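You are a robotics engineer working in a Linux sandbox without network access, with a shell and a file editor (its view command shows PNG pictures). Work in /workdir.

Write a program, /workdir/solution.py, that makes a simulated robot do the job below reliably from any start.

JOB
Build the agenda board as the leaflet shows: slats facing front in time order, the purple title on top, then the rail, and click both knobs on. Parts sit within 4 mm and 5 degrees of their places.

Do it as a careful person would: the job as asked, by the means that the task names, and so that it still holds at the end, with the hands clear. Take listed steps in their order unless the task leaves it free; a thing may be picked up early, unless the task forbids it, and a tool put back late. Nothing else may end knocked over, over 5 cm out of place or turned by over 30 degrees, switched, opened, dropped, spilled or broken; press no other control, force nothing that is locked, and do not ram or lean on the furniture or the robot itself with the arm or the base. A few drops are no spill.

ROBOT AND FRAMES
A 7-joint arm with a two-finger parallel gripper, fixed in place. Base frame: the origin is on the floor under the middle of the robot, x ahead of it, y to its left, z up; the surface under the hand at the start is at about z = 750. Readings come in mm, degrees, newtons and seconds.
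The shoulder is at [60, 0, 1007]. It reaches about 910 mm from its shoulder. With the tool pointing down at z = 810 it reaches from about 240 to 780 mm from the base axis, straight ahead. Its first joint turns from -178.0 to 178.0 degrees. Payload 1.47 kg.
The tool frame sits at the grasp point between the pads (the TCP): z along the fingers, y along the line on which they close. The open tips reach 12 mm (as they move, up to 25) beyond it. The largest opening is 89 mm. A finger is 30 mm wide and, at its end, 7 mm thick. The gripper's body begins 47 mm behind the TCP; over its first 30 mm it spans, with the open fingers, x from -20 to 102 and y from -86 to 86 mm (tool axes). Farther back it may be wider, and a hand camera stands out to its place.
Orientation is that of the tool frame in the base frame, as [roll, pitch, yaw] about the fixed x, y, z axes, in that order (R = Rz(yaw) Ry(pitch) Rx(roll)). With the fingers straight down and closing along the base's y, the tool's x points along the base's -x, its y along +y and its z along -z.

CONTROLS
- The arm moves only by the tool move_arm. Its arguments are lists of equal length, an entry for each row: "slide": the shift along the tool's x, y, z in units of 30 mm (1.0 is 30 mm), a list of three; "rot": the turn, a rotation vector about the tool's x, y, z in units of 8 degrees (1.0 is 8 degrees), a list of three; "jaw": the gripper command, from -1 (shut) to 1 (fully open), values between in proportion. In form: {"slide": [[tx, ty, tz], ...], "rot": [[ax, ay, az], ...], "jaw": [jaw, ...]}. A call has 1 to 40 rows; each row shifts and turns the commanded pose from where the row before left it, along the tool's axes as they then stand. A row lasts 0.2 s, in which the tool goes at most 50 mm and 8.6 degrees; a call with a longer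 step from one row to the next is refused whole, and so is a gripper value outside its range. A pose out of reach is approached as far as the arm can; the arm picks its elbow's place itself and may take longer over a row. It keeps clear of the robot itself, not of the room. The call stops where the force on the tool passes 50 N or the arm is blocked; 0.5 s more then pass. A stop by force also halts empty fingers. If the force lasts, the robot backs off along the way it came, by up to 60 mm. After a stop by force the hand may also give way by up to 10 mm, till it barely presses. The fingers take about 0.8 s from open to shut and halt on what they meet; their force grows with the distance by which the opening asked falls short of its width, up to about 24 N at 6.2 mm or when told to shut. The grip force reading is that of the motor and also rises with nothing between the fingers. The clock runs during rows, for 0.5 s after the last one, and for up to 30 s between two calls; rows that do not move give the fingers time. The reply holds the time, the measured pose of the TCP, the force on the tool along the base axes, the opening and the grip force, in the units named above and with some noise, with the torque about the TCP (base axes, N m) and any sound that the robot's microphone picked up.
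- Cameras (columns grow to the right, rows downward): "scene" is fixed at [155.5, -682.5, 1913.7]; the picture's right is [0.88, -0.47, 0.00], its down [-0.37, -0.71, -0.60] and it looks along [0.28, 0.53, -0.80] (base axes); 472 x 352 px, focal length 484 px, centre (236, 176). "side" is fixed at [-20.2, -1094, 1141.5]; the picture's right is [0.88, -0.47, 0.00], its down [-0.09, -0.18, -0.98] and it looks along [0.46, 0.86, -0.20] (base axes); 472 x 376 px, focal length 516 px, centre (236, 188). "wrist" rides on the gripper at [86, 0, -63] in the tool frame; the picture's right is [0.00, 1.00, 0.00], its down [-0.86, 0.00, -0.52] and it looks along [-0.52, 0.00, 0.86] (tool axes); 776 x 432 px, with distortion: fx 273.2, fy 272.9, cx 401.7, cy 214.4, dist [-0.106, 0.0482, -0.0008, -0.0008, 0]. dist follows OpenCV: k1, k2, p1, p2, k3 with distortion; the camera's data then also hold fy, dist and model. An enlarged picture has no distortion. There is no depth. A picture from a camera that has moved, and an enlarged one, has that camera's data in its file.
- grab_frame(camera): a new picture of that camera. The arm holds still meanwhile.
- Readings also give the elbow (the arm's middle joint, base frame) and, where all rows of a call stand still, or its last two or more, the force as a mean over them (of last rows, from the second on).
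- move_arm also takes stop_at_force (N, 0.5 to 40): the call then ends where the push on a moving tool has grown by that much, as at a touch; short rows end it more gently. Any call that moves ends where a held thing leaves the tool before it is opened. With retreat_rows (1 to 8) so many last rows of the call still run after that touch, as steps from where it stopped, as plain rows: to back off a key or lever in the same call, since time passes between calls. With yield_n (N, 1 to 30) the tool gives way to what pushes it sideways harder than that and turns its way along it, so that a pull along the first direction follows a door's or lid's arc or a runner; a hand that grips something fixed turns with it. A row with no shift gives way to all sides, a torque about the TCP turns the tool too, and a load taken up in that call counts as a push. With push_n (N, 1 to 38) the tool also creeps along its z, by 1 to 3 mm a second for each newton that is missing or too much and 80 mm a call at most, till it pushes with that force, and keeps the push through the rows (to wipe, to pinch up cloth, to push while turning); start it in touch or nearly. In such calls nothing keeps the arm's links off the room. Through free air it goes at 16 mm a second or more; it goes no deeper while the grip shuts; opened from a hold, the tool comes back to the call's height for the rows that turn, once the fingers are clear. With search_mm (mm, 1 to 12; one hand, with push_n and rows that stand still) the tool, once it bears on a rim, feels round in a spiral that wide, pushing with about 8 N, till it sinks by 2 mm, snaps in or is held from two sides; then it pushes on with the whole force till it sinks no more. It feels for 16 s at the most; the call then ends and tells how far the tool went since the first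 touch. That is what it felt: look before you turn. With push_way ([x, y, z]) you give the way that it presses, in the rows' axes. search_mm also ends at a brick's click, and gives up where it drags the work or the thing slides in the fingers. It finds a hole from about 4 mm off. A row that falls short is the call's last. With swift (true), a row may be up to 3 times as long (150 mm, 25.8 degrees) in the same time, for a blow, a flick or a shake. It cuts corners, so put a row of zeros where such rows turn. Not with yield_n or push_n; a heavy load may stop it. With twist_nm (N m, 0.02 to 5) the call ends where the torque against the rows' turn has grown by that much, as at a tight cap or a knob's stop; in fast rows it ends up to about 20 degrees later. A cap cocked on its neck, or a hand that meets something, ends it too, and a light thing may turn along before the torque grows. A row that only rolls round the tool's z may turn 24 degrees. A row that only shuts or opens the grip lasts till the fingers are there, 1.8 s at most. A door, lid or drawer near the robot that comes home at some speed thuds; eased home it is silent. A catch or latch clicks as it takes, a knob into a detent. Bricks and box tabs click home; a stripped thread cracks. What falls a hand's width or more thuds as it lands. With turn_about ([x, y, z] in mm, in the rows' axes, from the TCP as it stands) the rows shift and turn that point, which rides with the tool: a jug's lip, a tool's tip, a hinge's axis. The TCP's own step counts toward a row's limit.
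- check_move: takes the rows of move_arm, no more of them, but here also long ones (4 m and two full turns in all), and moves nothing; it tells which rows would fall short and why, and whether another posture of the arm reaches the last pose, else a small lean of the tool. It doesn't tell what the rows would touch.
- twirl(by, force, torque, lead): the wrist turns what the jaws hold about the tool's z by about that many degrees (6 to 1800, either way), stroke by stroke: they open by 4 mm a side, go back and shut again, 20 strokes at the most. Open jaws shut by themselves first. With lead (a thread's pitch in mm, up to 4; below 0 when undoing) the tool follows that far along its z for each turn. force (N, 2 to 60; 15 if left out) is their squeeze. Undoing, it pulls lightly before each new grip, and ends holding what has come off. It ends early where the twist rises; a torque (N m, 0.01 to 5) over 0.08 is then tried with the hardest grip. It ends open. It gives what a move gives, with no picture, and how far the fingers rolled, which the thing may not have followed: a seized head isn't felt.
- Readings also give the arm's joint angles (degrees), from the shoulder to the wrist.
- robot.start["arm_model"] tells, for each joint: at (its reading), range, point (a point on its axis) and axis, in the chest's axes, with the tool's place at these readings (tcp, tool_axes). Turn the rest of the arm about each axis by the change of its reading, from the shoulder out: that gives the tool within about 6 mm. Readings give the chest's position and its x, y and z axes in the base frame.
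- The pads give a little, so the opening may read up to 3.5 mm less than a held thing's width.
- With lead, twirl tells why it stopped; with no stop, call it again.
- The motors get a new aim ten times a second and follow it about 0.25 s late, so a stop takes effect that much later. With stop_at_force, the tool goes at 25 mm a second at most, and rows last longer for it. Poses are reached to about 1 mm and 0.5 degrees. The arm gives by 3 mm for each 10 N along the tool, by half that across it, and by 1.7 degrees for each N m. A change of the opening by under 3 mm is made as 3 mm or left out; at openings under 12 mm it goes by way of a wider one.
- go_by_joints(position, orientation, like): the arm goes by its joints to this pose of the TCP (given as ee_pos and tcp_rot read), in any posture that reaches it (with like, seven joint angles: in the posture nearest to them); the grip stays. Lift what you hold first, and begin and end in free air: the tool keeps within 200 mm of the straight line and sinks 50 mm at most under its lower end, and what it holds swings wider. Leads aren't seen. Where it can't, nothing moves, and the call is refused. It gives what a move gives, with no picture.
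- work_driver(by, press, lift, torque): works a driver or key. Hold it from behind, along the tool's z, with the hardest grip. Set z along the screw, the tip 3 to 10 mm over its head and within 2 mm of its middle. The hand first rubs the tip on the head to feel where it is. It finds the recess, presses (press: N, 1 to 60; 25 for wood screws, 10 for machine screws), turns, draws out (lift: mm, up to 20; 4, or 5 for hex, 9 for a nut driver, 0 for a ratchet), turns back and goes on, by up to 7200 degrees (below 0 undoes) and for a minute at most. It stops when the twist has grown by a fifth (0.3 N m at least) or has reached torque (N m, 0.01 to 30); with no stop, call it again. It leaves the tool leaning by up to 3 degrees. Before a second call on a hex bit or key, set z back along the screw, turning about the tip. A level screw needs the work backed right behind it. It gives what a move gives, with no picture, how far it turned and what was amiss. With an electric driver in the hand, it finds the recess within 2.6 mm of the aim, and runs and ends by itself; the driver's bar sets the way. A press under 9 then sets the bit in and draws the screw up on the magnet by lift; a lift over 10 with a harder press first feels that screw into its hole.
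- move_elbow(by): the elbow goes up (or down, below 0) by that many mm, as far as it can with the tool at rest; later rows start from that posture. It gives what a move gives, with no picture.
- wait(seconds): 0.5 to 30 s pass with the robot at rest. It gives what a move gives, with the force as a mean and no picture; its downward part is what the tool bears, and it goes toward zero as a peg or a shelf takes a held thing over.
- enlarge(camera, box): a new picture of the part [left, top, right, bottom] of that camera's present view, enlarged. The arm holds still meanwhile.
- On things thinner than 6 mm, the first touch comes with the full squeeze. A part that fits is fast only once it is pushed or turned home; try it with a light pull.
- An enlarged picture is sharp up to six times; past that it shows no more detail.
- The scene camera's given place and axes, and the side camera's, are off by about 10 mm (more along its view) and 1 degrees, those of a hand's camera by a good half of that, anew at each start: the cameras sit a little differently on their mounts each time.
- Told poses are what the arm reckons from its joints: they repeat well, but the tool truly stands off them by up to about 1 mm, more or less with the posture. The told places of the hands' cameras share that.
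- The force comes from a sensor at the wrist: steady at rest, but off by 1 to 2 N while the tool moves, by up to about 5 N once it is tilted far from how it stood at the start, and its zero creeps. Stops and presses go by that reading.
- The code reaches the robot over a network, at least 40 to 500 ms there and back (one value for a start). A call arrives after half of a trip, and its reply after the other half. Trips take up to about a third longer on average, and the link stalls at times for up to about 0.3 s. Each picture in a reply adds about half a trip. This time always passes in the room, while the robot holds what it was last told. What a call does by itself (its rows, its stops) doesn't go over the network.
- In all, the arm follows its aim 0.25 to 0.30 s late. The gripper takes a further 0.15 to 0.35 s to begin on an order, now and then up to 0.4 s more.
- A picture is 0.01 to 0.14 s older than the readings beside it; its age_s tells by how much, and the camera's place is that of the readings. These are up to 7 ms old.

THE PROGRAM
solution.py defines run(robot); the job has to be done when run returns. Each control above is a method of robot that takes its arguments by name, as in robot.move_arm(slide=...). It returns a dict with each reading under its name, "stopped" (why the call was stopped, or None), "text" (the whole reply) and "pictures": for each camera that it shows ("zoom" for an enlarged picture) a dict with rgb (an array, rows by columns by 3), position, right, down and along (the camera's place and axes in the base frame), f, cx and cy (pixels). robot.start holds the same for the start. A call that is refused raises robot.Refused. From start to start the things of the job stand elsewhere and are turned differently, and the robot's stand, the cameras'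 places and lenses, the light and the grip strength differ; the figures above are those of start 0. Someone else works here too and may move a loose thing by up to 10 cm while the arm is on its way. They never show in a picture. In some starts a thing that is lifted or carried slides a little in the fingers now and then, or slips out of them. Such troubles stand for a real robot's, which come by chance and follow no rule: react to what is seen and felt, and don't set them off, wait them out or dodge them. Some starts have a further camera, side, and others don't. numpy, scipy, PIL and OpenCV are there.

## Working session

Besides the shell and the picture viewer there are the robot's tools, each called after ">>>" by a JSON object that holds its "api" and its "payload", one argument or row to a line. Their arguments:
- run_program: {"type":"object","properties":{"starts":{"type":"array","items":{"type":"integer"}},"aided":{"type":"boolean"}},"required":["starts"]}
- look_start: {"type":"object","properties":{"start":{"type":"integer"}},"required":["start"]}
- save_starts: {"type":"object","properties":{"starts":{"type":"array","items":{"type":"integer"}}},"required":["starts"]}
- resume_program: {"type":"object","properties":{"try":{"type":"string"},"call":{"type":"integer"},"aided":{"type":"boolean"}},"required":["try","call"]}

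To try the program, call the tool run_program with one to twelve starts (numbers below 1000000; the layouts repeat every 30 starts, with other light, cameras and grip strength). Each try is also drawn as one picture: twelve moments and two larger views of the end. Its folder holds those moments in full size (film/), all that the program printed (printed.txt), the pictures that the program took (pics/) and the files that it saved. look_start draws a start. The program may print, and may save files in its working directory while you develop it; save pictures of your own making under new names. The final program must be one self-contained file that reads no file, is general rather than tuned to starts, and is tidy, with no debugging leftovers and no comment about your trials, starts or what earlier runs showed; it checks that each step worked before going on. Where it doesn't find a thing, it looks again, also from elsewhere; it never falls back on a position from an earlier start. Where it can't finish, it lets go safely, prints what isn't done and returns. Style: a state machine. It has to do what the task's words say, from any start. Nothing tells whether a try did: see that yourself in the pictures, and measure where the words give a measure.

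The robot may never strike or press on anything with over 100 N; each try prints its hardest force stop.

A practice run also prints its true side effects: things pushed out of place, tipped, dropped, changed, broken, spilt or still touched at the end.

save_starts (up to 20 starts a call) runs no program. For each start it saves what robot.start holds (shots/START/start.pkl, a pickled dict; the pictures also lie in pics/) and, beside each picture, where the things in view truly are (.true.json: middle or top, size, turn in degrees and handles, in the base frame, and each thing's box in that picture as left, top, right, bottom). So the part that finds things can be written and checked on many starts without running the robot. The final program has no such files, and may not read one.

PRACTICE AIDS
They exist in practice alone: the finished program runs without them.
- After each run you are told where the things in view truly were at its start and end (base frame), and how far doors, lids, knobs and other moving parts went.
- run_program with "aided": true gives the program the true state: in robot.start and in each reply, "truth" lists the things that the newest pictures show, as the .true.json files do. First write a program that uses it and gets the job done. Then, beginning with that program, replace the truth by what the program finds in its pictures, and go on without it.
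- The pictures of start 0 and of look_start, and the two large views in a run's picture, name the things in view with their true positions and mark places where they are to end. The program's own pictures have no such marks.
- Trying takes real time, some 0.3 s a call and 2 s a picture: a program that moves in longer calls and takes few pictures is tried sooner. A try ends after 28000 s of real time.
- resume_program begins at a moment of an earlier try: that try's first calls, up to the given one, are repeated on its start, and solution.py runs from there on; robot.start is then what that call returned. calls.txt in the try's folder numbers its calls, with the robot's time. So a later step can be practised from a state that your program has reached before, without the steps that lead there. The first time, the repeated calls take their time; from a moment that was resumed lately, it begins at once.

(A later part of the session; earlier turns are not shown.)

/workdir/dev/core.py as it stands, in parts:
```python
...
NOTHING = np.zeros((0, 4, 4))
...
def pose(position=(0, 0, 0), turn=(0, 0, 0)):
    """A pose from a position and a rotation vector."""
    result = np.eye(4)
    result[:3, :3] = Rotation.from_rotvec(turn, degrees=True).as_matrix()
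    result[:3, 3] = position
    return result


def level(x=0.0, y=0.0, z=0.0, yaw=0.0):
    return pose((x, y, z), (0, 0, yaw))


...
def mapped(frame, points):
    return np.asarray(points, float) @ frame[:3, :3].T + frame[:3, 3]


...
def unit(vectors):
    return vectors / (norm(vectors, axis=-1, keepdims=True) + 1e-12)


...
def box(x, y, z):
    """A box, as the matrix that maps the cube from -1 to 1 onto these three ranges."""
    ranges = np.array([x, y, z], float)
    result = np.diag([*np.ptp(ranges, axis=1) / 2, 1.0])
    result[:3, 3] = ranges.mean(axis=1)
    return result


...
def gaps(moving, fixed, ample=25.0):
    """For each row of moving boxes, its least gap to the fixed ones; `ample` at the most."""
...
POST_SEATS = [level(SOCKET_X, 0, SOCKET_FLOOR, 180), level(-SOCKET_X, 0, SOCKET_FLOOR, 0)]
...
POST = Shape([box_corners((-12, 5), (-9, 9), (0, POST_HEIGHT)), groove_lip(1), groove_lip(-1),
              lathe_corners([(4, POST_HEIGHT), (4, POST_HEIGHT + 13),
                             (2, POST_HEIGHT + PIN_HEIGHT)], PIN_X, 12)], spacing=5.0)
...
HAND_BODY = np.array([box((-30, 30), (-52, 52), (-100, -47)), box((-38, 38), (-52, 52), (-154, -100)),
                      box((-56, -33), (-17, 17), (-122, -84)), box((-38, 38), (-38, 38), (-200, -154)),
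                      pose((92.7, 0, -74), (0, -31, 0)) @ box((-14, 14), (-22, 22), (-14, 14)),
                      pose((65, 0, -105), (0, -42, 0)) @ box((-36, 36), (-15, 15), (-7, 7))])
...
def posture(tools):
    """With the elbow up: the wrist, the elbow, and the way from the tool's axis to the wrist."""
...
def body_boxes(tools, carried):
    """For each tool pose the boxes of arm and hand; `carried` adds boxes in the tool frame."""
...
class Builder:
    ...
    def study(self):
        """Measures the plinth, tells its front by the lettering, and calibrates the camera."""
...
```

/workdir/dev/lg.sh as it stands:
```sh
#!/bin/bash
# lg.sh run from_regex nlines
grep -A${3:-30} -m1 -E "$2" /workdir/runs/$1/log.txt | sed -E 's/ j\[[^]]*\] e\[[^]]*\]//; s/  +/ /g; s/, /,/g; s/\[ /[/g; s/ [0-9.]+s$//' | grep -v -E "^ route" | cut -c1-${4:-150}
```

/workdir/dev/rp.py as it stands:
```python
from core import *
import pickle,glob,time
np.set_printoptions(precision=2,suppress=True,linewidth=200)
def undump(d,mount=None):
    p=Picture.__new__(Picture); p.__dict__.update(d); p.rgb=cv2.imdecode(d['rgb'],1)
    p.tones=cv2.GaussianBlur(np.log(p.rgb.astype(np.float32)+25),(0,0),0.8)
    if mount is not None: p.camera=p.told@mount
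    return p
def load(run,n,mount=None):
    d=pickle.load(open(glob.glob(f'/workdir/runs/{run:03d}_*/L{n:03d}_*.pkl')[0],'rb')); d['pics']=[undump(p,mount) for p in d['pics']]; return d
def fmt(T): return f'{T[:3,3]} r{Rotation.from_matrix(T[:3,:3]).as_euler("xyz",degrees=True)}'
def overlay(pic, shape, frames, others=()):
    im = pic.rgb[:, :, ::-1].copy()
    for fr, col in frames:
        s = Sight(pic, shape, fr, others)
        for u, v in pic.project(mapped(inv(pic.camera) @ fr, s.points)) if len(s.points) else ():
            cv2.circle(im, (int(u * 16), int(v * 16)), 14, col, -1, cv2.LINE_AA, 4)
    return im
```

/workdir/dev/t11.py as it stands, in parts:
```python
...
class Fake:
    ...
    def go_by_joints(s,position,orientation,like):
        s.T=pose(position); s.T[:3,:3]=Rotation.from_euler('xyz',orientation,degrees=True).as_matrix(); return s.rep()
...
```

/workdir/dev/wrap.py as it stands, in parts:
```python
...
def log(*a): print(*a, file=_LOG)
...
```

```bash
cd /workdir/dev; ./lg.sh 021_start102 "#291 " 42 150; cat ov.py raw.py
```

```text
 #291 enlarge [348,252,478,344] (436,776,3) f1238.6
 L086_KNOB sup 0.64 d [0.01 0.06 -0. ] r [0.11 0. 0.01] at [652.2 8.17 980.72] r[0.08 0.06 -33.61]
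 L087_KNOB sup 0.82 d [-0. 0.04 2.01] r [0.04 0. -0. ] at [652.18 8.17 978.7 ] r[0.01 0.06 -33.59]
 L088_KNOB sup 0.66 d [0.27 0.41 0. ] r [0.1 0. 0.02] at [652.25 8.14 980.99] r[0.09 0.11 -33.65]
== CARRY knob call 291 real 599
 #292 504.4 move1 [652.4,9.1,1015.2] [-180.0,-20.0,-33.6] F[1.3,0.0,-0.2] w24.5 
== INSERT knob call 292 real 601
 #293 enlarge [348,192,477,341] (436,776,3) f776.7
 L089_KNOB sup 0.75 d [0.05 -0.04 0. ] r [0.01 0. 0. ] at [652.15 8.24 981.67] r[0.08 0.01 -33.56]
 L090_KNOB sup 0.73 d [0. 0.02 -2.46] r [0. -0. -0.01] at [652.07 8.21 984.13] r[0.07 0.01 -33.55]
 L091_KNOB sup 0.73 d [0.05 0.44 0. ] r [-0. -0. -0.01] at [652.02 8.22 984.05] r[0.02 0.08 -33.63]
 L092_RAIL sup 1.00 d [0.62 -0.53 -0.27] r [0. -0. -0.08] at [584.82 52.97 955.29] r[-0. -0. 146.3]
 L093_POST sup 0.50 d [-1.15 -0.17 0.01] r [-0. -0. -0.] at [671.86 -6.03 757.3 ] r[0. 0. 146.38]
 #294 508.0 move8 4 [675.3,-6.7,1010.5] [179.9,-20.0,-33.6] F[1.1,0.1,0.0] w24.5 
 #295 509.5 move4 5 [675.5,-6.9,994.4] [179.9,-20.0,-33.6] F[0.9,0.1,0.9] w24.5 
 #296 512.7 move12 19 [678.4,-6.5,993.1] [-179.4,-21.0,-33.9] F[0.4,0.5,1.1] w24.5 snap stopped in row 12: the force on the tool changed by as much as
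== RELEASE knob call 296 real 613
 #297 513.9 move1 [678.4,-6.4,993.0] [-179.4,-21.0,-33.9] F[1.1,0.4,0.1] w42.2 
 #298 515.0 move2 [677.5,-6.0,1026.6] [-179.4,-20.9,-33.9] F[1.4,0.0,-0.2] w42.2 
== CHECK knob call 298 real 615
 #299 516.7 move1 [677.9,-6.4,1026.9] [-179.5,-21.0,-33.9] F[1.3,0.1,0.2] w88.7 
 #300 519.0 move8 [636.6,53.1,1069.5] [179.8,-1.6,5.1] F[0.0,0.4,0.2] w88.7 
 #301 520.3 move3 [636.4,53.5,1069.8] [179.9,-1.5,5.0] F[0.2,0.9,0.1] w88.7 
 #302 enlarge [448,111,577,203] (436,776,3) f1227.5
 L094_KNOB sup 0.87 d [1.01 1.78 -0.03] r [0.01 0.01 0. ] at [676.65 -9.36 963.53] r[-0.01 0.01 146.38]
== FIND knob call 302 real 620
 #303 522.7 move6 [699.9,-65.2,1038.3] [-179.8,-31.3,-6.1] F[1.1,-0.2,-0.2] w88.7 
 #304 enlarge [341,121,471,193] (436,776,3) f1602.4
 L095_KNOB sup 0.43 d [15.94 -3.02 -0.04] r [0. -0. 0.] at [835.94 -82.02 749.96] r[0. -0. -0.]
!! TROUBLE FIND the knob was not found
== RECOVER knob call 304 real 623
== SURVEY knob call 304 real 623
 #305 525.7 move9 [520.5,-304.0,1160.4] [-179.1,-29.2,-33.5] F[1.6,-0.1,0.0] w88.7 
 #306 526.9 move3 [520.6,-303.6,1160.6] [-179.2,-29.2,-33.5] F[1.6,0.0,-0.1] w88.7 
 #307 527.8 move1 [521.8,-303.6,1163.8] [-179.9,-28.3,-33.7] F[1.5,0.0,0.0] w88.7 
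 #308 grab_frame (432,776,3) f273.2
 #309 530.8 move10 [359.1,28.4,1160.5] [179.6,-30.2,4.9] F[0.5,0.0,-0.6] w88.7 
 #310 532.0 move3 [359.3,28.0,1160.7] [179.8,-30.3,4.9] F[1.0,-0.5,-0.4] w88.7 
# overlays of all pictures of given locate records: ov.py run:Lnnn ...
from rp import *
import core,sys
ims=[]
for a in sys.argv[1:]:
    r,n=a.split(':'); f=glob.glob(f'/workdir/runs/{r}/L{int(n):03d}_*.pkl')[0]; d=pickle.load(open(f,'rb')); sh=getattr(core,d['shape'])
    for p in map(undump,d['pics']):
        im=overlay(p,sh,[(d['guess'],(0,0,255)),(d['at'],(0,255,0))],d['others'])
        cv2.putText(im,a+" %.2f"%d["sup"],(4,14),0,.5,(0,255,255)); ims.append(cv2.resize(im,(776,436)))
n=2 if len(ims)<=6 else 3
if n==3: ims=[cv2.resize(i,(517,290),interpolation=cv2.INTER_AREA) for i in ims]
while len(ims)%n: ims.append(ims[0]*0)
cv2.imwrite('../tmp/a.png',np.vstack([np.hstack(ims[i:i+n]) for i in range(0,len(ims),n)]))
# raw.py run:n[:k] ... : gamma-lifted pictures without and with overlay
from rp import *
import core,sys
ims=[]
for a in sys.argv[1:]:
    r,n,*k=a.split(':'); d=pickle.load(open(glob.glob(f'/workdir/runs/{r}/L{int(n):03d}_*.pkl')[0],'rb')); sh=getattr(core,d['shape'])
    p=undump(d['pics'][int(k[0]) if k else 0]); p.rgb=np.uint8(np.clip((p.rgb/np.percentile(p.rgb,98))**0.7,0,1)*255)
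    ims.append(np.hstack([cv2.resize(i,(776,436)) for i in (p.rgb[:,:,::-1],overlay(p,sh,[(d['guess'],(0,0,255)),(d['at'],(0,255,0))],d['others']))]))
cv2.imwrite('../tmp/a.png',np.vstack(ims))
```

```bash
cd /workdir; head -c 600 runs/021_start104/calls.txt; grep -n -E "^ *(87|88|89|90) " runs/021_start104/calls.txt | cut -c1-200; cat > solution.py <<'E'
import numpy as np, cv2, pickle
def run(robot):
    r = robot.wait(seconds=0.5)
    print(r['text'])
    for cam in ('scene', 'side'):
        try:
            p = robot.grab_frame(camera=cam)['pictures'][cam]
        except robot.Refused as e:
            print(e); continue
        d = np.array([540, 340, 1000]) - p['position']
        u = p['cx'] + p['f'] * (d @ p['right']) / (d @ p['along']); v = p['cy'] + p['f'] * (d @ p['down']) / (d @ p['along'])
        z = robot.enlarge(camera=cam, box=[int(max(u - 70, 0)), int(max(v - 50, 0)), int(u + 70), int(v + 50)])['pictures']['zoom']
        cv2.imwrite(f'my_{cam}.png', z['rgb'][:, :, ::-1])
E
```

```text
1 2.4 s move_arm
2 5.7 s go_by_joints
3 5.8 s grab_frame
4 9.6 s move_arm
5 9.7 s grab_frame
6 13.1 s move_arm
7 13.2 s enlarge
8 18.8 s move_arm
9 18.9 s enlarge
10 23.1 s move_arm
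11 23.2 s enlarge
12 27.4 s move_arm
13 29.1 s move_elbow
14 29.1 s enlarge
15 55.6 s move_arm
16 55.6 s enlarge
17 58.8 s move_arm
18 58.8 s enlarge
19 62.5 s move_arm
20 65.7 s move_arm
21 65.8 s enlarge
22 69.8 s move_arm
23 71.2 s move_arm
24 73.4 s move_arm
25 73.5 s enlarge
26 73.6 s enlarge
27 75.6 s move_arm
28 80.1 s move_arm
29 80.2 s enlarge
30 80.3 s enlarge
31 84.0 s move_arm
32 86.0 s move_arm
33 86.087:87 187.7 s move_arm
88:88 187.8 s enlarge
89:89 190.1 s move_arm
90:90 191.5 s move_arm
```

>>> {"api": "resume_program", "payload": {
  "try": "021_start104",
  "call": 89
}}

```text
start 104: the program ran to its end; ended at 192 s after 5 calls; force stops 0; side effects: ag post1 is still touched; picture: runs/022_start104/film.png
truly, at the start (base frame, mm): agenda plinth middle [507.0, 232.0, 768.0], turned 61.0 degrees; grooved post middle [720.0, 11.0, 864.0], turned -84.0 degrees; grooved post middle [726.0, -49.0, 864.0], turned 96.0 degrees; blue slat middle [492.0, 528.0, 768.0], turned -88.0 degrees; teal slat middle [594.0, 532.0, 768.0], turned -88.0 degrees; green slat middle [424.0, 525.0, 768.0], turned -88.0 degrees; yellow slat middle [526.0, 529.0, 768.0], turned -88.0 degrees; orange slat middle [390.0, 523.0, 768.0], turned -88.0 degrees; red slat middle [560.0, 531.0, 768.0], turned -88.0 degrees; purple slat middle [458.0, 526.0, 768.0], turned -88.0 degrees; top rail middle [559.0, -107.0, 768.0], turned -93.0 degrees; black knob middle [695.0, -120.0, 763.0], turned -66.0 degrees; black knob middle [691.0, -213.0, 763.0], turned 100.0 degrees; slat rack middle [492.0, 528.0, 757.0], turned -88.0 degrees
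truly, at the end (base frame, mm): agenda plinth middle [507.0, 232.0, 768.0], turned 61.0 degrees; grooved post middle [456.0, 139.0, 866.0], turned 61.0 degrees; grooved post middle [559.0, 325.0, 866.0], turned -119.0 degrees; blue slat middle [507.0, 232.0, 798.0], turned 61.0 degrees; teal slat middle [593.0, 532.0, 768.0], turned -88.0 degrees; green slat middle [423.0, 525.0, 768.0], turned -88.0 degrees; yellow slat middle [525.0, 529.0, 768.0], turned -88.0 degrees; orange slat middle [389.0, 523.0, 768.0], turned -88.0 degrees; red slat middle [559.0, 531.0, 768.0], turned -88.0 degrees; purple slat middle [457.0, 526.0, 768.0], turned -88.0 degrees; top rail middle [559.0, -107.0, 768.0], turned -93.0 degrees; black knob middle [695.0, -120.0, 763.0], turned -66.0 degrees; black knob middle [691.0, -213.0, 763.0], turned 100.0 degrees; slat rack middle [491.0, 528.0, 757.0], turned -88.0 degrees; agenda board leaflet middle [876.0, 428.0, 883.0], turned -94.0 degrees
time: 191.1
ee_pos: [596.0, 542.0, 804.1]
tcp_rot: [174.7, -20.6, 94.1]
contact_force: [-0.6, 0.9, -0.1]
mean force: [-0.67, 0.92, -0.15]
moment: [-0.14, -0.09, -0.02]
width: 18.6
grip_force: 0.0
joint angles: [24.4, 64.9, 34.2, 58.0, -22.6, 46.7, -43.6]
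elbow: [306.0, 143.9, 1091.9]
the forearm leant on something, up to 25 N
chest position: [-0.5, -0.1, 1006.8]
chest axes: [[1.0, 0.0, 0.0005], [0.0, 1.0, 0.0003], [-0.0005, -0.0003, 1.0]]
```

```bash
cd /workdir; ls runs/022_start104; python - <<'E'
import cv2,glob,numpy as np
ims=[cv2.imread(f) for f in sorted(glob.glob('runs/022_start104/my_*.png'))]
print([i.shape for i in ims])
h=max(i.shape[0] for i in ims)
cv2.imwrite('tmp/a.png',np.hstack([cv2.resize(i,(int(i.shape[1]*560/i.shape[0]),560),interpolation=cv2.INTER_CUBIC) for i in ims]))
E
python - <<'E'
import pickle,glob
f=sorted(glob.glob('/workdir/shots/*/start.pkl'))[0]; s=pickle.load(open(f,'rb')); print(s.keys()); 
import pprint; pprint.pprint(s['arm_model'],width=200); print(s['joint angles'],s['elbow'])
E
```

```text
calls.txt
film
film.png
my_scene.png
my_side.png
pics
printed.txt
solution.py
[(352, 472, 3), (376, 472, 3)]
dict_keys(['stopped', 'text', 'time', 'ee_pos', 'tcp_rot', 'contact_force', 'moment', 'width', 'grip_force', 'joint angles', 'elbow', 'chest position', 'chest axes', 'pictures', 'arm_model'])
{'at': [42.22, -12.38, -2.99, 110.38, -0.66, 81.98, -140.62],
 'axis': [[0.0, 0.0, 1.0], [-0.6719, 0.7406, 0.0], [-0.1588, -0.1441, 0.9767], [-0.6334, 0.7738, 0.0112], [0.7653, 0.6284, -0.1395], [-0.6346, 0.7728, -0.0002], [0.0002, -0.0002, -1.0]],
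 'point': [[60.0, 0.0, 0.0], [60.0, 0.0, 0.0], [13.5, -42.2, 286.2], [53.2, -9.8, 297.4], [324.2, 211.6, 326.4], [324.2, 211.6, 326.4], [383.0, 259.8, 229.4]],
 'range': [[-175.0, 175.0], [-116.0, 118.0], [-175.0, 175.0], [-3.0, 181.0], [-175.0, 175.0], [-95.0, 178.0], [-175.0, 175.0]],
 'slides': [False, False, False, False, False, False, False],
 'tcp': [383.0, 259.8, 79.6],
 'tool_axes': [[-1.0, -0.0002, -0.0002], [-0.0002, 1.0, -0.0002], [0.0002, -0.0002, -1.0]]}
[42.2, -12.4, -3.0, 110.4, -0.7, 82.0, -140.6] [53.1, -9.9, 1304.2]
```

View /workdir/tmp/a.png

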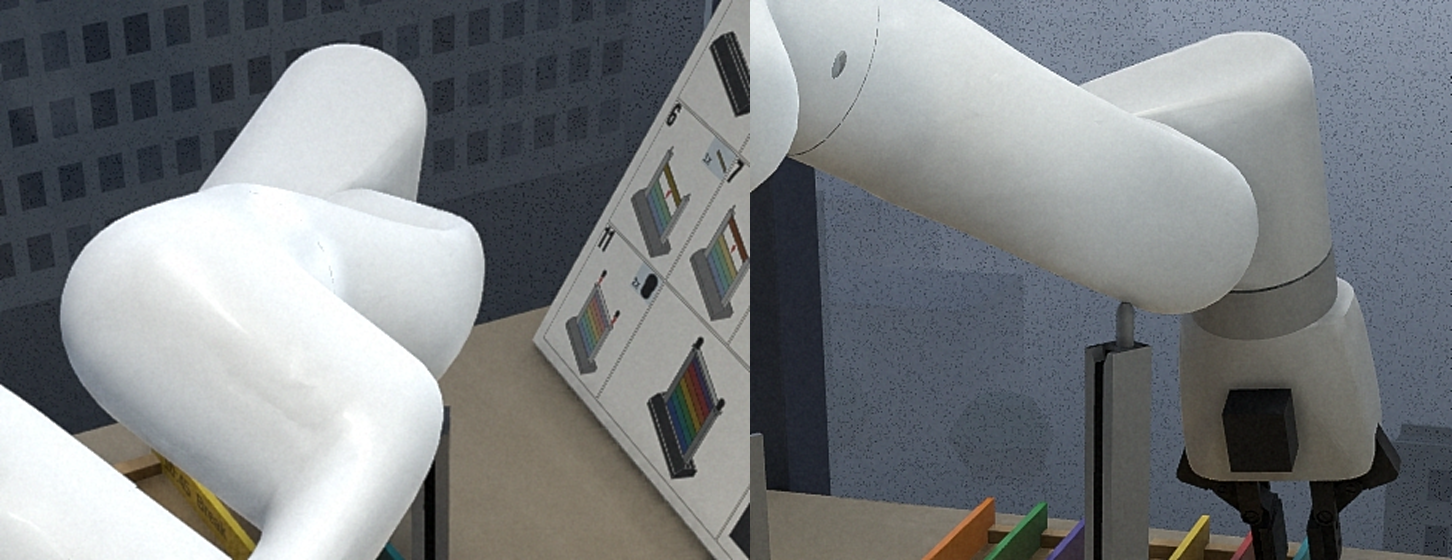

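```bash
cd /workdir; ls runs/022_start104/pics; cat runs/022_start104/pics/*zoom*.json | head -c 900; cat > dev/fk.py <<'E'
import pickle,glob,numpy as np
from core import *
_s=pickle.load(open(sorted(glob.glob('/workdir/shots/*/start.pkl'))[0],'rb')); M=_s['arm_model']
def fk(q):
    T=level(z=1007); out=[]
    for a,p,q0,qi in zip(M['axis'],M['point'],M['at'],q):
        a=np.array(a);p=np.array(p)
        out.append((mapped(T,p),T[:3,:3]@a))
        T=T@pose(p,a*(qi-q0))@pose(-p)
    return out,mapped(T,M['tcp'])
E
cd dev; python - <<'E'
from fk import *
np.set_printoptions(precision=2,suppress=True)
o,t=fk([24.4, 64.9, 34.2, 58.0, -22.6, 46.7, -43.6]); print(t)
for p,a in o: print(p,a)
w,ax=o[5]; f=o[4][1]; up=np.cross(f,ax)
pin=np.array([560.5,328.5,974])-w; print('pin in wrist frame (along,side,up)',pin@f,pin@ax,pin@up)
T=np.eye(4); T[:3,:3]=Rotation.from_euler('xyz',[174.7,-20.6,94.1],degrees=True).as_matrix(); T[:3,3]=[596,542,804]
print(posture(T))
E
```

```text
113_scene.json
113_scene.png
114_zoom.json
114_zoom.png
115_side.json
115_side.png
116_zoom.json
116_zoom.png
{"position": [172.9, -449.9, 1533.6], "right": [0.8822, -0.4708, 0.0], "down": [-0.3282, -0.615, -0.717], "along": [0.3376, 0.6326, -0.697], "f": 1378.0, "cx": 303.4, "cy": 486.2, "age_s": 0.066}{"position": [850.2, -630.2, 1197.0], "right": [0.9475, 0.3197, 0.0], "down": [0.1292, -0.383, -0.9147], "along": [-0.2924, 0.8667, -0.4042], "f": 1499.1, "cx": 212.4, "cy": 531.9, "age_s": 0.06}[597.24 541.5  804.01]
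[  60.    0. 1007.] [0. 0. 1.]
[  60.    0. 1007.] [-0.41  0.91  0.  ]
[ 301.66  109.59 1131.28] [0.82 0.37 0.42]
[ 306.18  144.06 1092.01] [-0.56  0.65  0.51]
[ 531.86  400.32 1010.15] [ 0.51  0.76 -0.41]
[ 531.86  400.32 1010.15] [-0.77  0.62  0.18]
[587.02 488.21 943.64] [ 0.07  0.36 -0.93]
pin in wrist frame (along,side,up) -24.771467807668838 -72.70198879915233 -37.230002547513116
(array([ 515.71,  417.1 , 1015.52]), array([ 266.14,  188.67, 1109.35]), array([-0.84, -0.49, -0.25]))
```

```bash
cd /workdir/dev; cat > t30.py <<'E'
from fk import *
import json
o,t=fk([24.4, 64.9, 34.2, 58.0, -22.6, 46.7, -43.6])
w,ax=o[5]; f=o[4][1]; up=np.cross(f,ax)
ims=[]
for n,pinpx in (('114',None),('116',(376*376/560,302*376/560))):
    d=json.load(open(f'../runs/022_start104/pics/{n}_zoom.json')); im=cv2.imread(f'../runs/022_start104/pics/{n}_zoom.png')
    def pr(P):
        v=np.array(P)-d['position']; z=v@d['along']; return np.array([d['cx']+d['f']*(v@d['right'])/z,d['cy']+d['f']*(v@d['down'])/z]),d['f']/z
    off=np.zeros(2) if pinpx is None else np.array(pinpx)-pr([560.5,328.5,974])[0]; print(off)
    k=560/im.shape[0]; im=cv2.resize(im,None,fx=k,fy=k,interpolation=cv2.INTER_CUBIC)
    def ball(P,r,c):
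        p,s=pr(P); cv2.circle(im,tuple(int(x) for x in (p+off)*k),int(r*s*k),c,1)
    ball([560.5,328.5,974],3,(0,0,255))
    for a,s,r in ((0,-55,42),(-80,-45,42),(-160,-5,45),(-240,0,45)): ball(w+a*f+s*ax,r,(255,0,0))
    ball(w,38,(0,160,0)); ball(o[6][0]-110*o[6][1],40,(0,160,0)); ball(o[6][0],40,(0,160,0)); ball(o[3][0],50,(0,160,255))
    ims.append(im)
cv2.imwrite('../tmp/a.png',np.hstack(ims))
E
python t30.py
```

```text
[0. 0.]
[ -7.64819825 -30.07886798]
```

View /workdir/tmp/a.png

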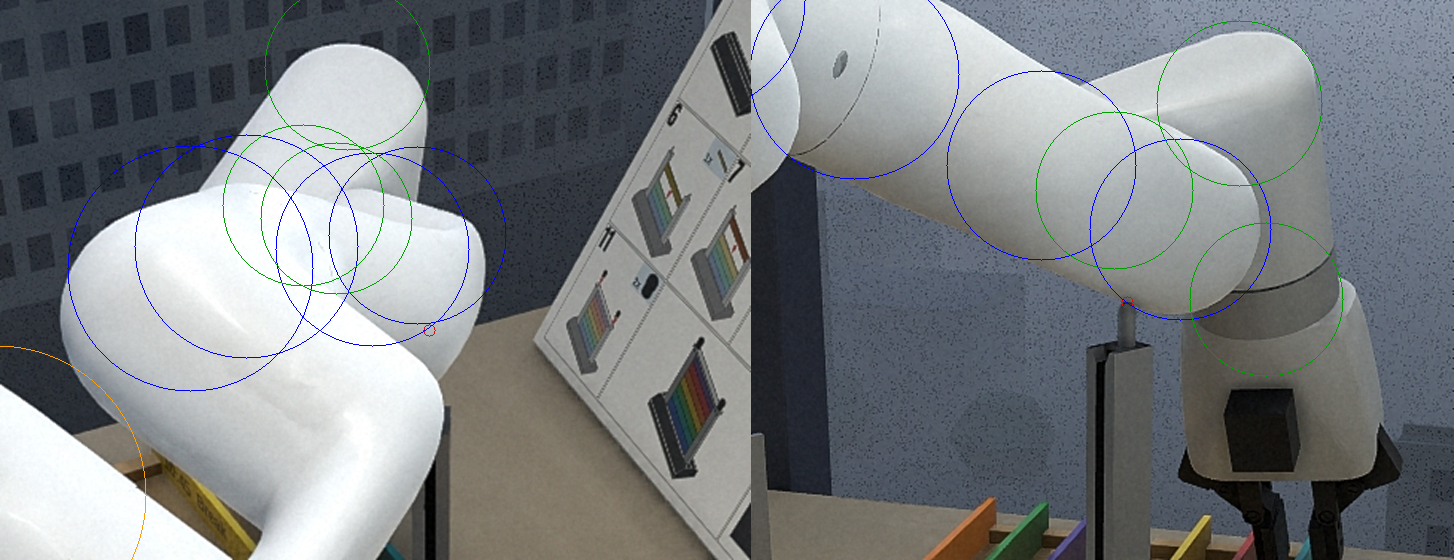

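```bash
cd /workdir/dev; cat > t31.py <<'E'
from fk import *
import re,sys
np.set_printoptions(precision=0,suppress=True,linewidth=200)
def real_boxes(q):
    o,t=fk(q); w,ax=o[5]; f=o[4][1]; F=np.eye(4); F[:3]=np.c_[f,ax,np.cross(f,ax),w]
    z=o[6][1]; top=o[6][0]-97*z; G=np.eye(4); G[:3]=np.c_[unit(top-w),ax,np.cross(unit(top-w),ax),w]
    return np.array([F@box((-120,38),(-95,-5),(-40,40)),F@box((-342,-100),(-55,45),(-45,45)),G@box((-38,114),(-40,55),(-40,40))])
for pat in sys.argv[1:]:
  for d in sorted(glob.glob(f'/workdir/runs/{pat}')):
    try: mount,plinth,_=pickle.load(open(d+'/study.pkl','rb'))
    except: continue
    posts=np.concatenate([plinth@s@POST.boxes for s in POST_SEATS]); st='';n=0;res=[];dev=[]
    for l in open(d+'/log.txt'):
        if l.startswith('=='):
            st=' '.join(l.split()[1:3]); n+=st=='RELEASE post'
        m=re.match(r'\s+#(\d+) \S+ move\d+ \S* (\[.*?\]) (\[.*?\]).* j(\[.*?\]) e(\[.*?\])',l)
        if m and n>=2:
            T=pose(eval(m[2])); T[:3,:3]=Rotation.from_euler('xyz',eval(m[3]),degrees=True).as_matrix()
            g=gaps(real_boxes(eval(m[4]))[:,None],posts,200); e=norm(np.array(eval(m[5]))-posture(T)[1])
            mg=gaps(body_boxes(T[None],NOTHING)[:,len(HAND_BODY):],posts,200)[0]
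            res.append((g.min(),g.argmin(),mg,e,m[1],st)); dev.append(e)
    res.sort(); seen=set(); out=[]
    for r in res:
        if r[0]<40 and r[5].split()[1] not in seen: seen.add(r[5].split()[1]); out.append(f'{r[5]}#{r[4]} b{r[1]} real{r[0]:.0f} mod{r[2]:.0f} e{r[3]:.0f}')
    print(d.split('/')[-1],np.percentile(dev or [0],(50,90,100)),' | '.join(out[:4]))
E
timeout 550 python t31.py '021*' '019*' '01[0-5]*'
```

```text
021_start101 [  7.  60. 187.] INSERT blue#81 b2 real15 mod10 e9
021_start102 [ 13.  81. 177.] PICK orange#166 b0 real-10 mod60 e117 | PICK green#116 b0 real-9 mod32 e125 | RELEASE blue#83 b2 real19 mod11 e44 | PICK yellow#145 b0 real21 mod37 e8
021_start104 [ 19.  56. 102.] PICK teal#154 b0 real-17 mod21 e55 | PICK red#244 b0 real-5 mod32 e50 | PICK yellow#200 b0 real13 mod61 e55 | RELEASE blue#79 b2 real25 mod16 e40
021_start105 [ 35.  64. 103.] RELEASE blue#81 b2 real19 mod12 e0 | PICK teal#92 b0 real39 mod47 e0
021_start106 [ 39.  80. 150.] INSERT blue#83 b2 real16 mod12 e1
021_start107 [ 34.  82. 178.] INSERT blue#79 b2 real19 mod12 e1
021_start108 [ 48.  86. 218.] PICK red#212 b0 real-16 mod15 e31 | PICK teal#91 b0 real17 mod5 e82 | RELEASE blue#81 b2 real17 mod9 e69
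021_start109 [ 35.  74. 144.] INSERT blue#80 b2 real16 mod11 e49 | RELEASE teal#109 b2 real38 mod34 e4
021_start110 [ 29.  98. 480.] INSERT blue#78 b2 real18 mod14 e121 | PICK teal#93 b0 real23 mod32 e17 | PICK purple#301 b0 real33 mod63 e50 | PICK red#226 b1 real39 mod37 e71
021_start111 [ 37.  80. 240.] PICK teal#92 b0 real0 mod21 e33 | INSERT blue#80 b2 real15 mod13 e17 | PICK red#185 b0 real39 mod47 e28
021_start112 [ 40.  76. 148.] INSERT blue#82 b2 real19 mod17 e69 | PICK yellow#140 b0 real25 mod23 e33 | PICK red#185 b0 real34 mod20 e48
021_start113 [ 14.  65. 185.] PICK yellow#159 b0 real13 mod53 e65 | PICK blue#65 b0 real18 mod44 e35 | PICK red#205 b0 real31 mod37 e10 | PICK teal#87 b0 real39 mod37 e1
019_start100 [ 15.  61. 152.] PICK teal#117 b0 real4 mod41 e63 | RELEASE blue#82 b2 real19 mod11 e51 | PICK rail#335 b2 real26 mod21 e1
019_start101 [0. 0. 0.] 
019_start102 [ 15.  76. 178.] PICK purple#216 b0 real18 mod23 e30 | RELEASE blue#81 b2 real18 mod12 e52 | PICK green#117 b0 real23 mod30 e42 | PICK orange#169 b0 real26 mod55 e49
019_start103 [ 20.  78. 143.] PICK red#189 b0 real-11 mod9 e86 | PICK yellow#143 b0 real-2 mod20 e14 | PICK teal#97 b0 real-1 mod4 e6 | INSERT blue#85 b2 real14 mod12 e18
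019_start62 [ 19.  54. 115.] PICK teal#93 b0 real-6 mod12 e61 | PICK red#185 b0 real9 mod38 e11 | RELEASE blue#82 b2 real19 mod13 e19 | PICK yellow#140 b0 real23 mod65 e35
019_start64 [ 26.  82. 187.] PICK teal#91 b0 real0 mod18 e13 | PICK blue#68 b0 real0 mod31 e27 | PICK red#189 b0 real5 mod9 e147 | PICK yellow#141 b0 real6 mod20 e12
019_start65 [ 40.  86. 217.] PICK orange#168 b0 real19 mod29 e63 | RELEASE blue#83 b2 real19 mod13 e7 | PICK green#117 b0 real24 mod41 e66 | PICK purple#218 b0 real39 mod49 e38
019_start68 [ 33.  74. 314.] RELEASE blue#79 b2 real16 mod13 e8 | PICK teal#90 b0 real32 mod64 e75
011_start0 [0. 0. 0.] 
012_start3 [0. 0. 0.] 
012_start4 [0. 0. 0.] 
012_start6 [0. 0. 0.] 
012_start7 [0. 0. 0.] 
013_start11 [0. 0. 0.] 
013_start12 [0. 0. 0.] 
013_start13 [0. 0. 0.] 
013_start15 [0. 0. 0.] 
013_start19 [0. 0. 0.] 
013_start3 [0. 0. 0.] 
013_start6 [0. 0. 0.] 
013_start7 [0. 0. 0.] 
014_start14 [ 26.  63. 141.] PICK teal#85 b0 real-12 mod20 e63 | PICK red#175 b0 real18 mod31 e13 | PICK blue#60 b0 real25 mod89 e112 | PICK yellow#132 b0 real33 mod61 e16
014_start15 [12. 44. 78.] INSERT blue#87 b2 real17 mod13 e1 | PICK teal#98 b0 real35 mod45 e1
014_start17 [ 14.  79. 206.] PICK orange#156 b0 real19 mod73 e146 | INSERT blue#76 b2 real19 mod13 e1 | PICK teal#89 b0 real32 mod23 e34
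014_start18 [ 40.  84. 166.] PICK red#194 b0 real1 mod8 e32 | PICK teal#87 b0 real15 mod7 e81 | RELEASE blue#76 b2 real21 mod12 e64
014_start19 [ 17.  71. 200.] 
014_start2 [ 19.  81. 163.] PICK teal#89 b0 real-9 mod11 e67 | PICK red#177 b0 real14 mod37 e16 | PICK blue#68 b0 real18 mod92 e83 | PICK yellow#134 b0 real19 mod65 e42
014_start21 [ 50.  78. 176.] PICK teal#107 b0 real22 mod23 e11 | RELEASE blue#96 b2 real26 mod15 e73 | PICK red#196 b0 real38 mod35 e18
014_start5 [ 24.  74. 216.] RELEASE blue#91 b2 real17 mod14 e4 | PICK orange#172 b0 real19 mod31 e58 | PICK green#124 b0 real22 mod43 e49
014_start8 [ 18.  70. 128.] RELEASE blue#116 b2 real26 mod17 e7 | PICK teal#127 b0 real30 mod62 e74
014_start9 [ 37.  74. 183.] INSERT blue#73 b2 real17 mod11 e1 | GAUGE knob#332 b2 real18 mod17 e51 | RELEASE teal#97 b2 real39 mod34 e26
015_start31 [ 28. 110. 200.] PICK orange#161 b2 real0 mod18 e141 | PICK yellow#136 b0 real18 mod59 e183 | INSERT blue#80 b2 real21 mod13 e86 | PICK green#116 b0 real22 mod34 e52
015_start33 [ 34.  81. 159.] PICK blue#70 b0 real-9 mod21 e22 | PICK purple#204 b0 real-9 mod39 e56 | PICK green#111 b0 real0 mod66 e79 | PICK yellow#134 b0 real7 mod4 e35
015_start40 [ 33.  76. 180.] PICK teal#103 b0 real8 mod42 e18 | RELEASE blue#90 b2 real21 mod14 e49
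015_start46 [ 25.  84. 150.] INSERT blue#79 b2 real17 mod11 e9
015_start50 [ 57. 106. 132.] INSERT blue#79 b2 real14 mod12 e98 | PICK teal#93 b0 real23 mod32 e17
015_start52 [ 44.  85. 159.] PICK blue#70 b0 real22 mod33 e1 | PICK yellow#132 b0 real27 mod22 e41 | PICK purple#201 b0 real33 mod48 e34 | PICK red#177 b0 real37 mod20 e91
015_start53 [ 12.  60. 189.] INSERT blue#77 b2 real17 mod13 e30 | PICK yellow#135 b0 real25 mod36 e24 | PICK red#176 b0 real36 mod37 e37
015_start54 [ 21.  78. 152.] PICK red#226 b0 real-3 mod21 e40 | PICK teal#120 b0 real8 mod20 e72 | PICK yellow#181 b0 real10 mod38 e23 | PICK blue#72 b0 real15 mod50 e22
015_start55 [ 22.  89. 286.] PICK orange#160 b0 real8 mod30 e23 | PICK green#114 b0 real22 mod42 e50 | INSERT blue#83 b2 real23 mod14 e5
015_start56 [  9.  67. 180.] PICK orange#156 b0 real-10 mod53 e109 | PICK green#111 b0 real-9 mod37 e133 | INSERT blue#77 b2 real19 mod12 e30 | PICK purple#201 b0 real20 mod26 e9
015_start57 [ 29.  74. 176.] INSERT blue#78 b2 real20 mod12 e51
015_start58 [ 21.  88. 226.] INSERT blue#82 b2 real19 mod13 e84
```

```bash
cd /workdir; cat > solution.py <<'E'
import numpy as np, cv2, pickle
from scipy.spatial.transform import Rotation
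def run(robot):
    out=[]
    for k,(pos,R,like) in enumerate([((560,-30,1130),Rotation.from_euler('z',-28,degrees=True)*Rotation.from_euler('x',-90,degrees=True),[-28,0,0,110,90,90,0]),
                       ((560,-300,1000),Rotation.from_euler('z',-28,degrees=True)*Rotation.from_euler('x',180,degrees=True),[-28,0,0,110,0,90,0])]):
        r = robot.go_by_joints(position=list(pos), orientation=R.as_euler('xyz',degrees=True).tolist(), like=like)
        print(list(r.keys()), r['joint angles'])
        p = robot.grab_frame(camera='side')['pictures']['side']
        d = np.array([330, -150, 1220]) - p['position']
        u = p['cx'] + p['f'] * (d @ p['right']) / (d @ p['along']); v = p['cy'] + p['f'] * (d @ p['down']) / (d @ p['along'])
        z = robot.enlarge(camera='side', box=[int(max(u - 130, 0)), int(max(v - 90, 0)), int(u + 130), int(v + 120)])['pictures']['zoom']
        out.append((r['joint angles'],z))
    pickle.dump(out,open('arm.pkl','wb'))
E
```

```text
(no output)
```

>>> {"api": "run_program", "payload": {
  "starts": [0]
}}

```text
start 0: the program ran to its end; ended at 8 s after 6 calls; force stops 0; side effects: none; picture: runs/023_start0/film.png
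truly, at the start (base frame, mm): agenda plinth middle [499.0, 106.0, 768.0], turned 172.0 degrees; grooved post middle [617.0, -56.0, 864.0], turned -113.0 degrees; grooved post middle [593.0, -112.0, 864.0], turned 67.0 degrees; blue slat middle [540.0, 317.0, 768.0], turned -81.0 degrees; teal slat middle [641.0, 332.0, 768.0], turned -81.0 degrees; green slat middle [473.0, 307.0, 768.0], turned -81.0 degrees; yellow slat middle [574.0, 322.0, 768.0], turned -81.0 degrees; orange slat middle [439.0, 302.0, 768.0], turned -81.0 degrees; red slat middle [607.0, 327.0, 768.0], turned -81.0 degrees; purple slat middle [506.0, 312.0, 768.0], turned -81.0 degrees; top rail middle [523.0, -277.0, 768.0], turned -62.0 degrees; black knob middle [746.0, -294.0, 763.0], turned 177.0 degrees; black knob middle [702.0, -355.0, 763.0], turned -126.0 degrees; slat rack middle [540.0, 317.0, 757.0], turned -81.0 degrees
truly, at the end (base frame, mm): agenda plinth middle [499.0, 106.0, 768.0], turned 172.0 degrees; grooved post middle [617.0, -56.0, 864.0], turned -113.0 degrees; grooved post middle [593.0, -112.0, 864.0], turned 67.0 degrees; blue slat middle [540.0, 317.0, 768.0], turned -81.0 degrees; teal slat middle [641.0, 332.0, 768.0], turned -81.0 degrees; green slat middle [473.0, 307.0, 768.0], turned -81.0 degrees; yellow slat middle [574.0, 322.0, 768.0], turned -81.0 degrees; orange slat middle [439.0, 302.0, 768.0], turned -81.0 degrees; red slat middle [607.0, 327.0, 768.0], turned -81.0 degrees; purple slat middle [506.0, 312.0, 768.0], turned -81.0 degrees; top rail middle [523.0, -277.0, 768.0], turned -62.0 degrees; black knob middle [746.0, -294.0, 763.0], turned 177.0 degrees; black knob middle [702.0, -355.0, 763.0], turned -126.0 degrees; rail rest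 middle [523.0, -277.0, 757.0], turned -62.0 degrees; red plug middle [598.0, -485.0, 756.0], turned -90.0 degrees; post block middle [605.0, -84.0, 768.0], turned -113.0 degrees
['stopped', 'text', 'time', 'ee_pos', 'tcp_rot', 'contact_force', 'moment', 'width', 'grip_force', 'joint angles', 'elbow', 'chest position', 'chest axes', 'pictures'] [-17.0, 2.7, -17.1, 120.9, 87.4, 95.4, -33.6]
['stopped', 'text', 'time', 'ee_pos', 'tcp_rot', 'contact_force', 'moment', 'width', 'grip_force', 'joint angles', 'elbow', 'chest position', 'chest axes', 'pictures'] [-30.7, 21.6, -0.4, 83.4, 0.2, 75.1, -2.9]
```

```bash
cd /workdir/dev; cat > t30.py <<'E'
from fk import *
ims=[]
for q,d in pickle.load(open(sorted(glob.glob('../runs/*/arm.pkl'))[-1],'rb')):
    o,t=fk(q); w,ax=o[5]; f=o[4][1]; up=np.cross(f,ax)
    im=np.ascontiguousarray(d['rgb'][:,:,::-1]); k=620/im.shape[0]; im=cv2.resize(im,None,fx=k,fy=k,interpolation=cv2.INTER_CUBIC)
    def pr(P):
        v=np.array(P)-d['position']; z=v@d['along']; return tuple(int(x) for x in k*np.array([d['cx']+d['f']*(v@d['right'])/z,d['cy']+d['f']*(v@d['down'])/z]))
    s=ax if abs(ax[2])>.7 else up
    for a in range(-350,51,50): cv2.line(im,pr(w+a*f-100*s),pr(w+a*f+100*s),(255,0,0) if a else (0,0,255),1)
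    for b in range(-100,101,50): cv2.line(im,pr(w-350*f+b*s),pr(w+50*f+b*s),(255,0,0) if b else (0,0,255),1)
    for p,a in o: cv2.circle(im,pr(p),4,(0,160,0),-1)
    ims.append(im)
cv2.imwrite('../tmp/a.png',np.hstack(ims))
E
python t30.py
```

```text
(no output)
```

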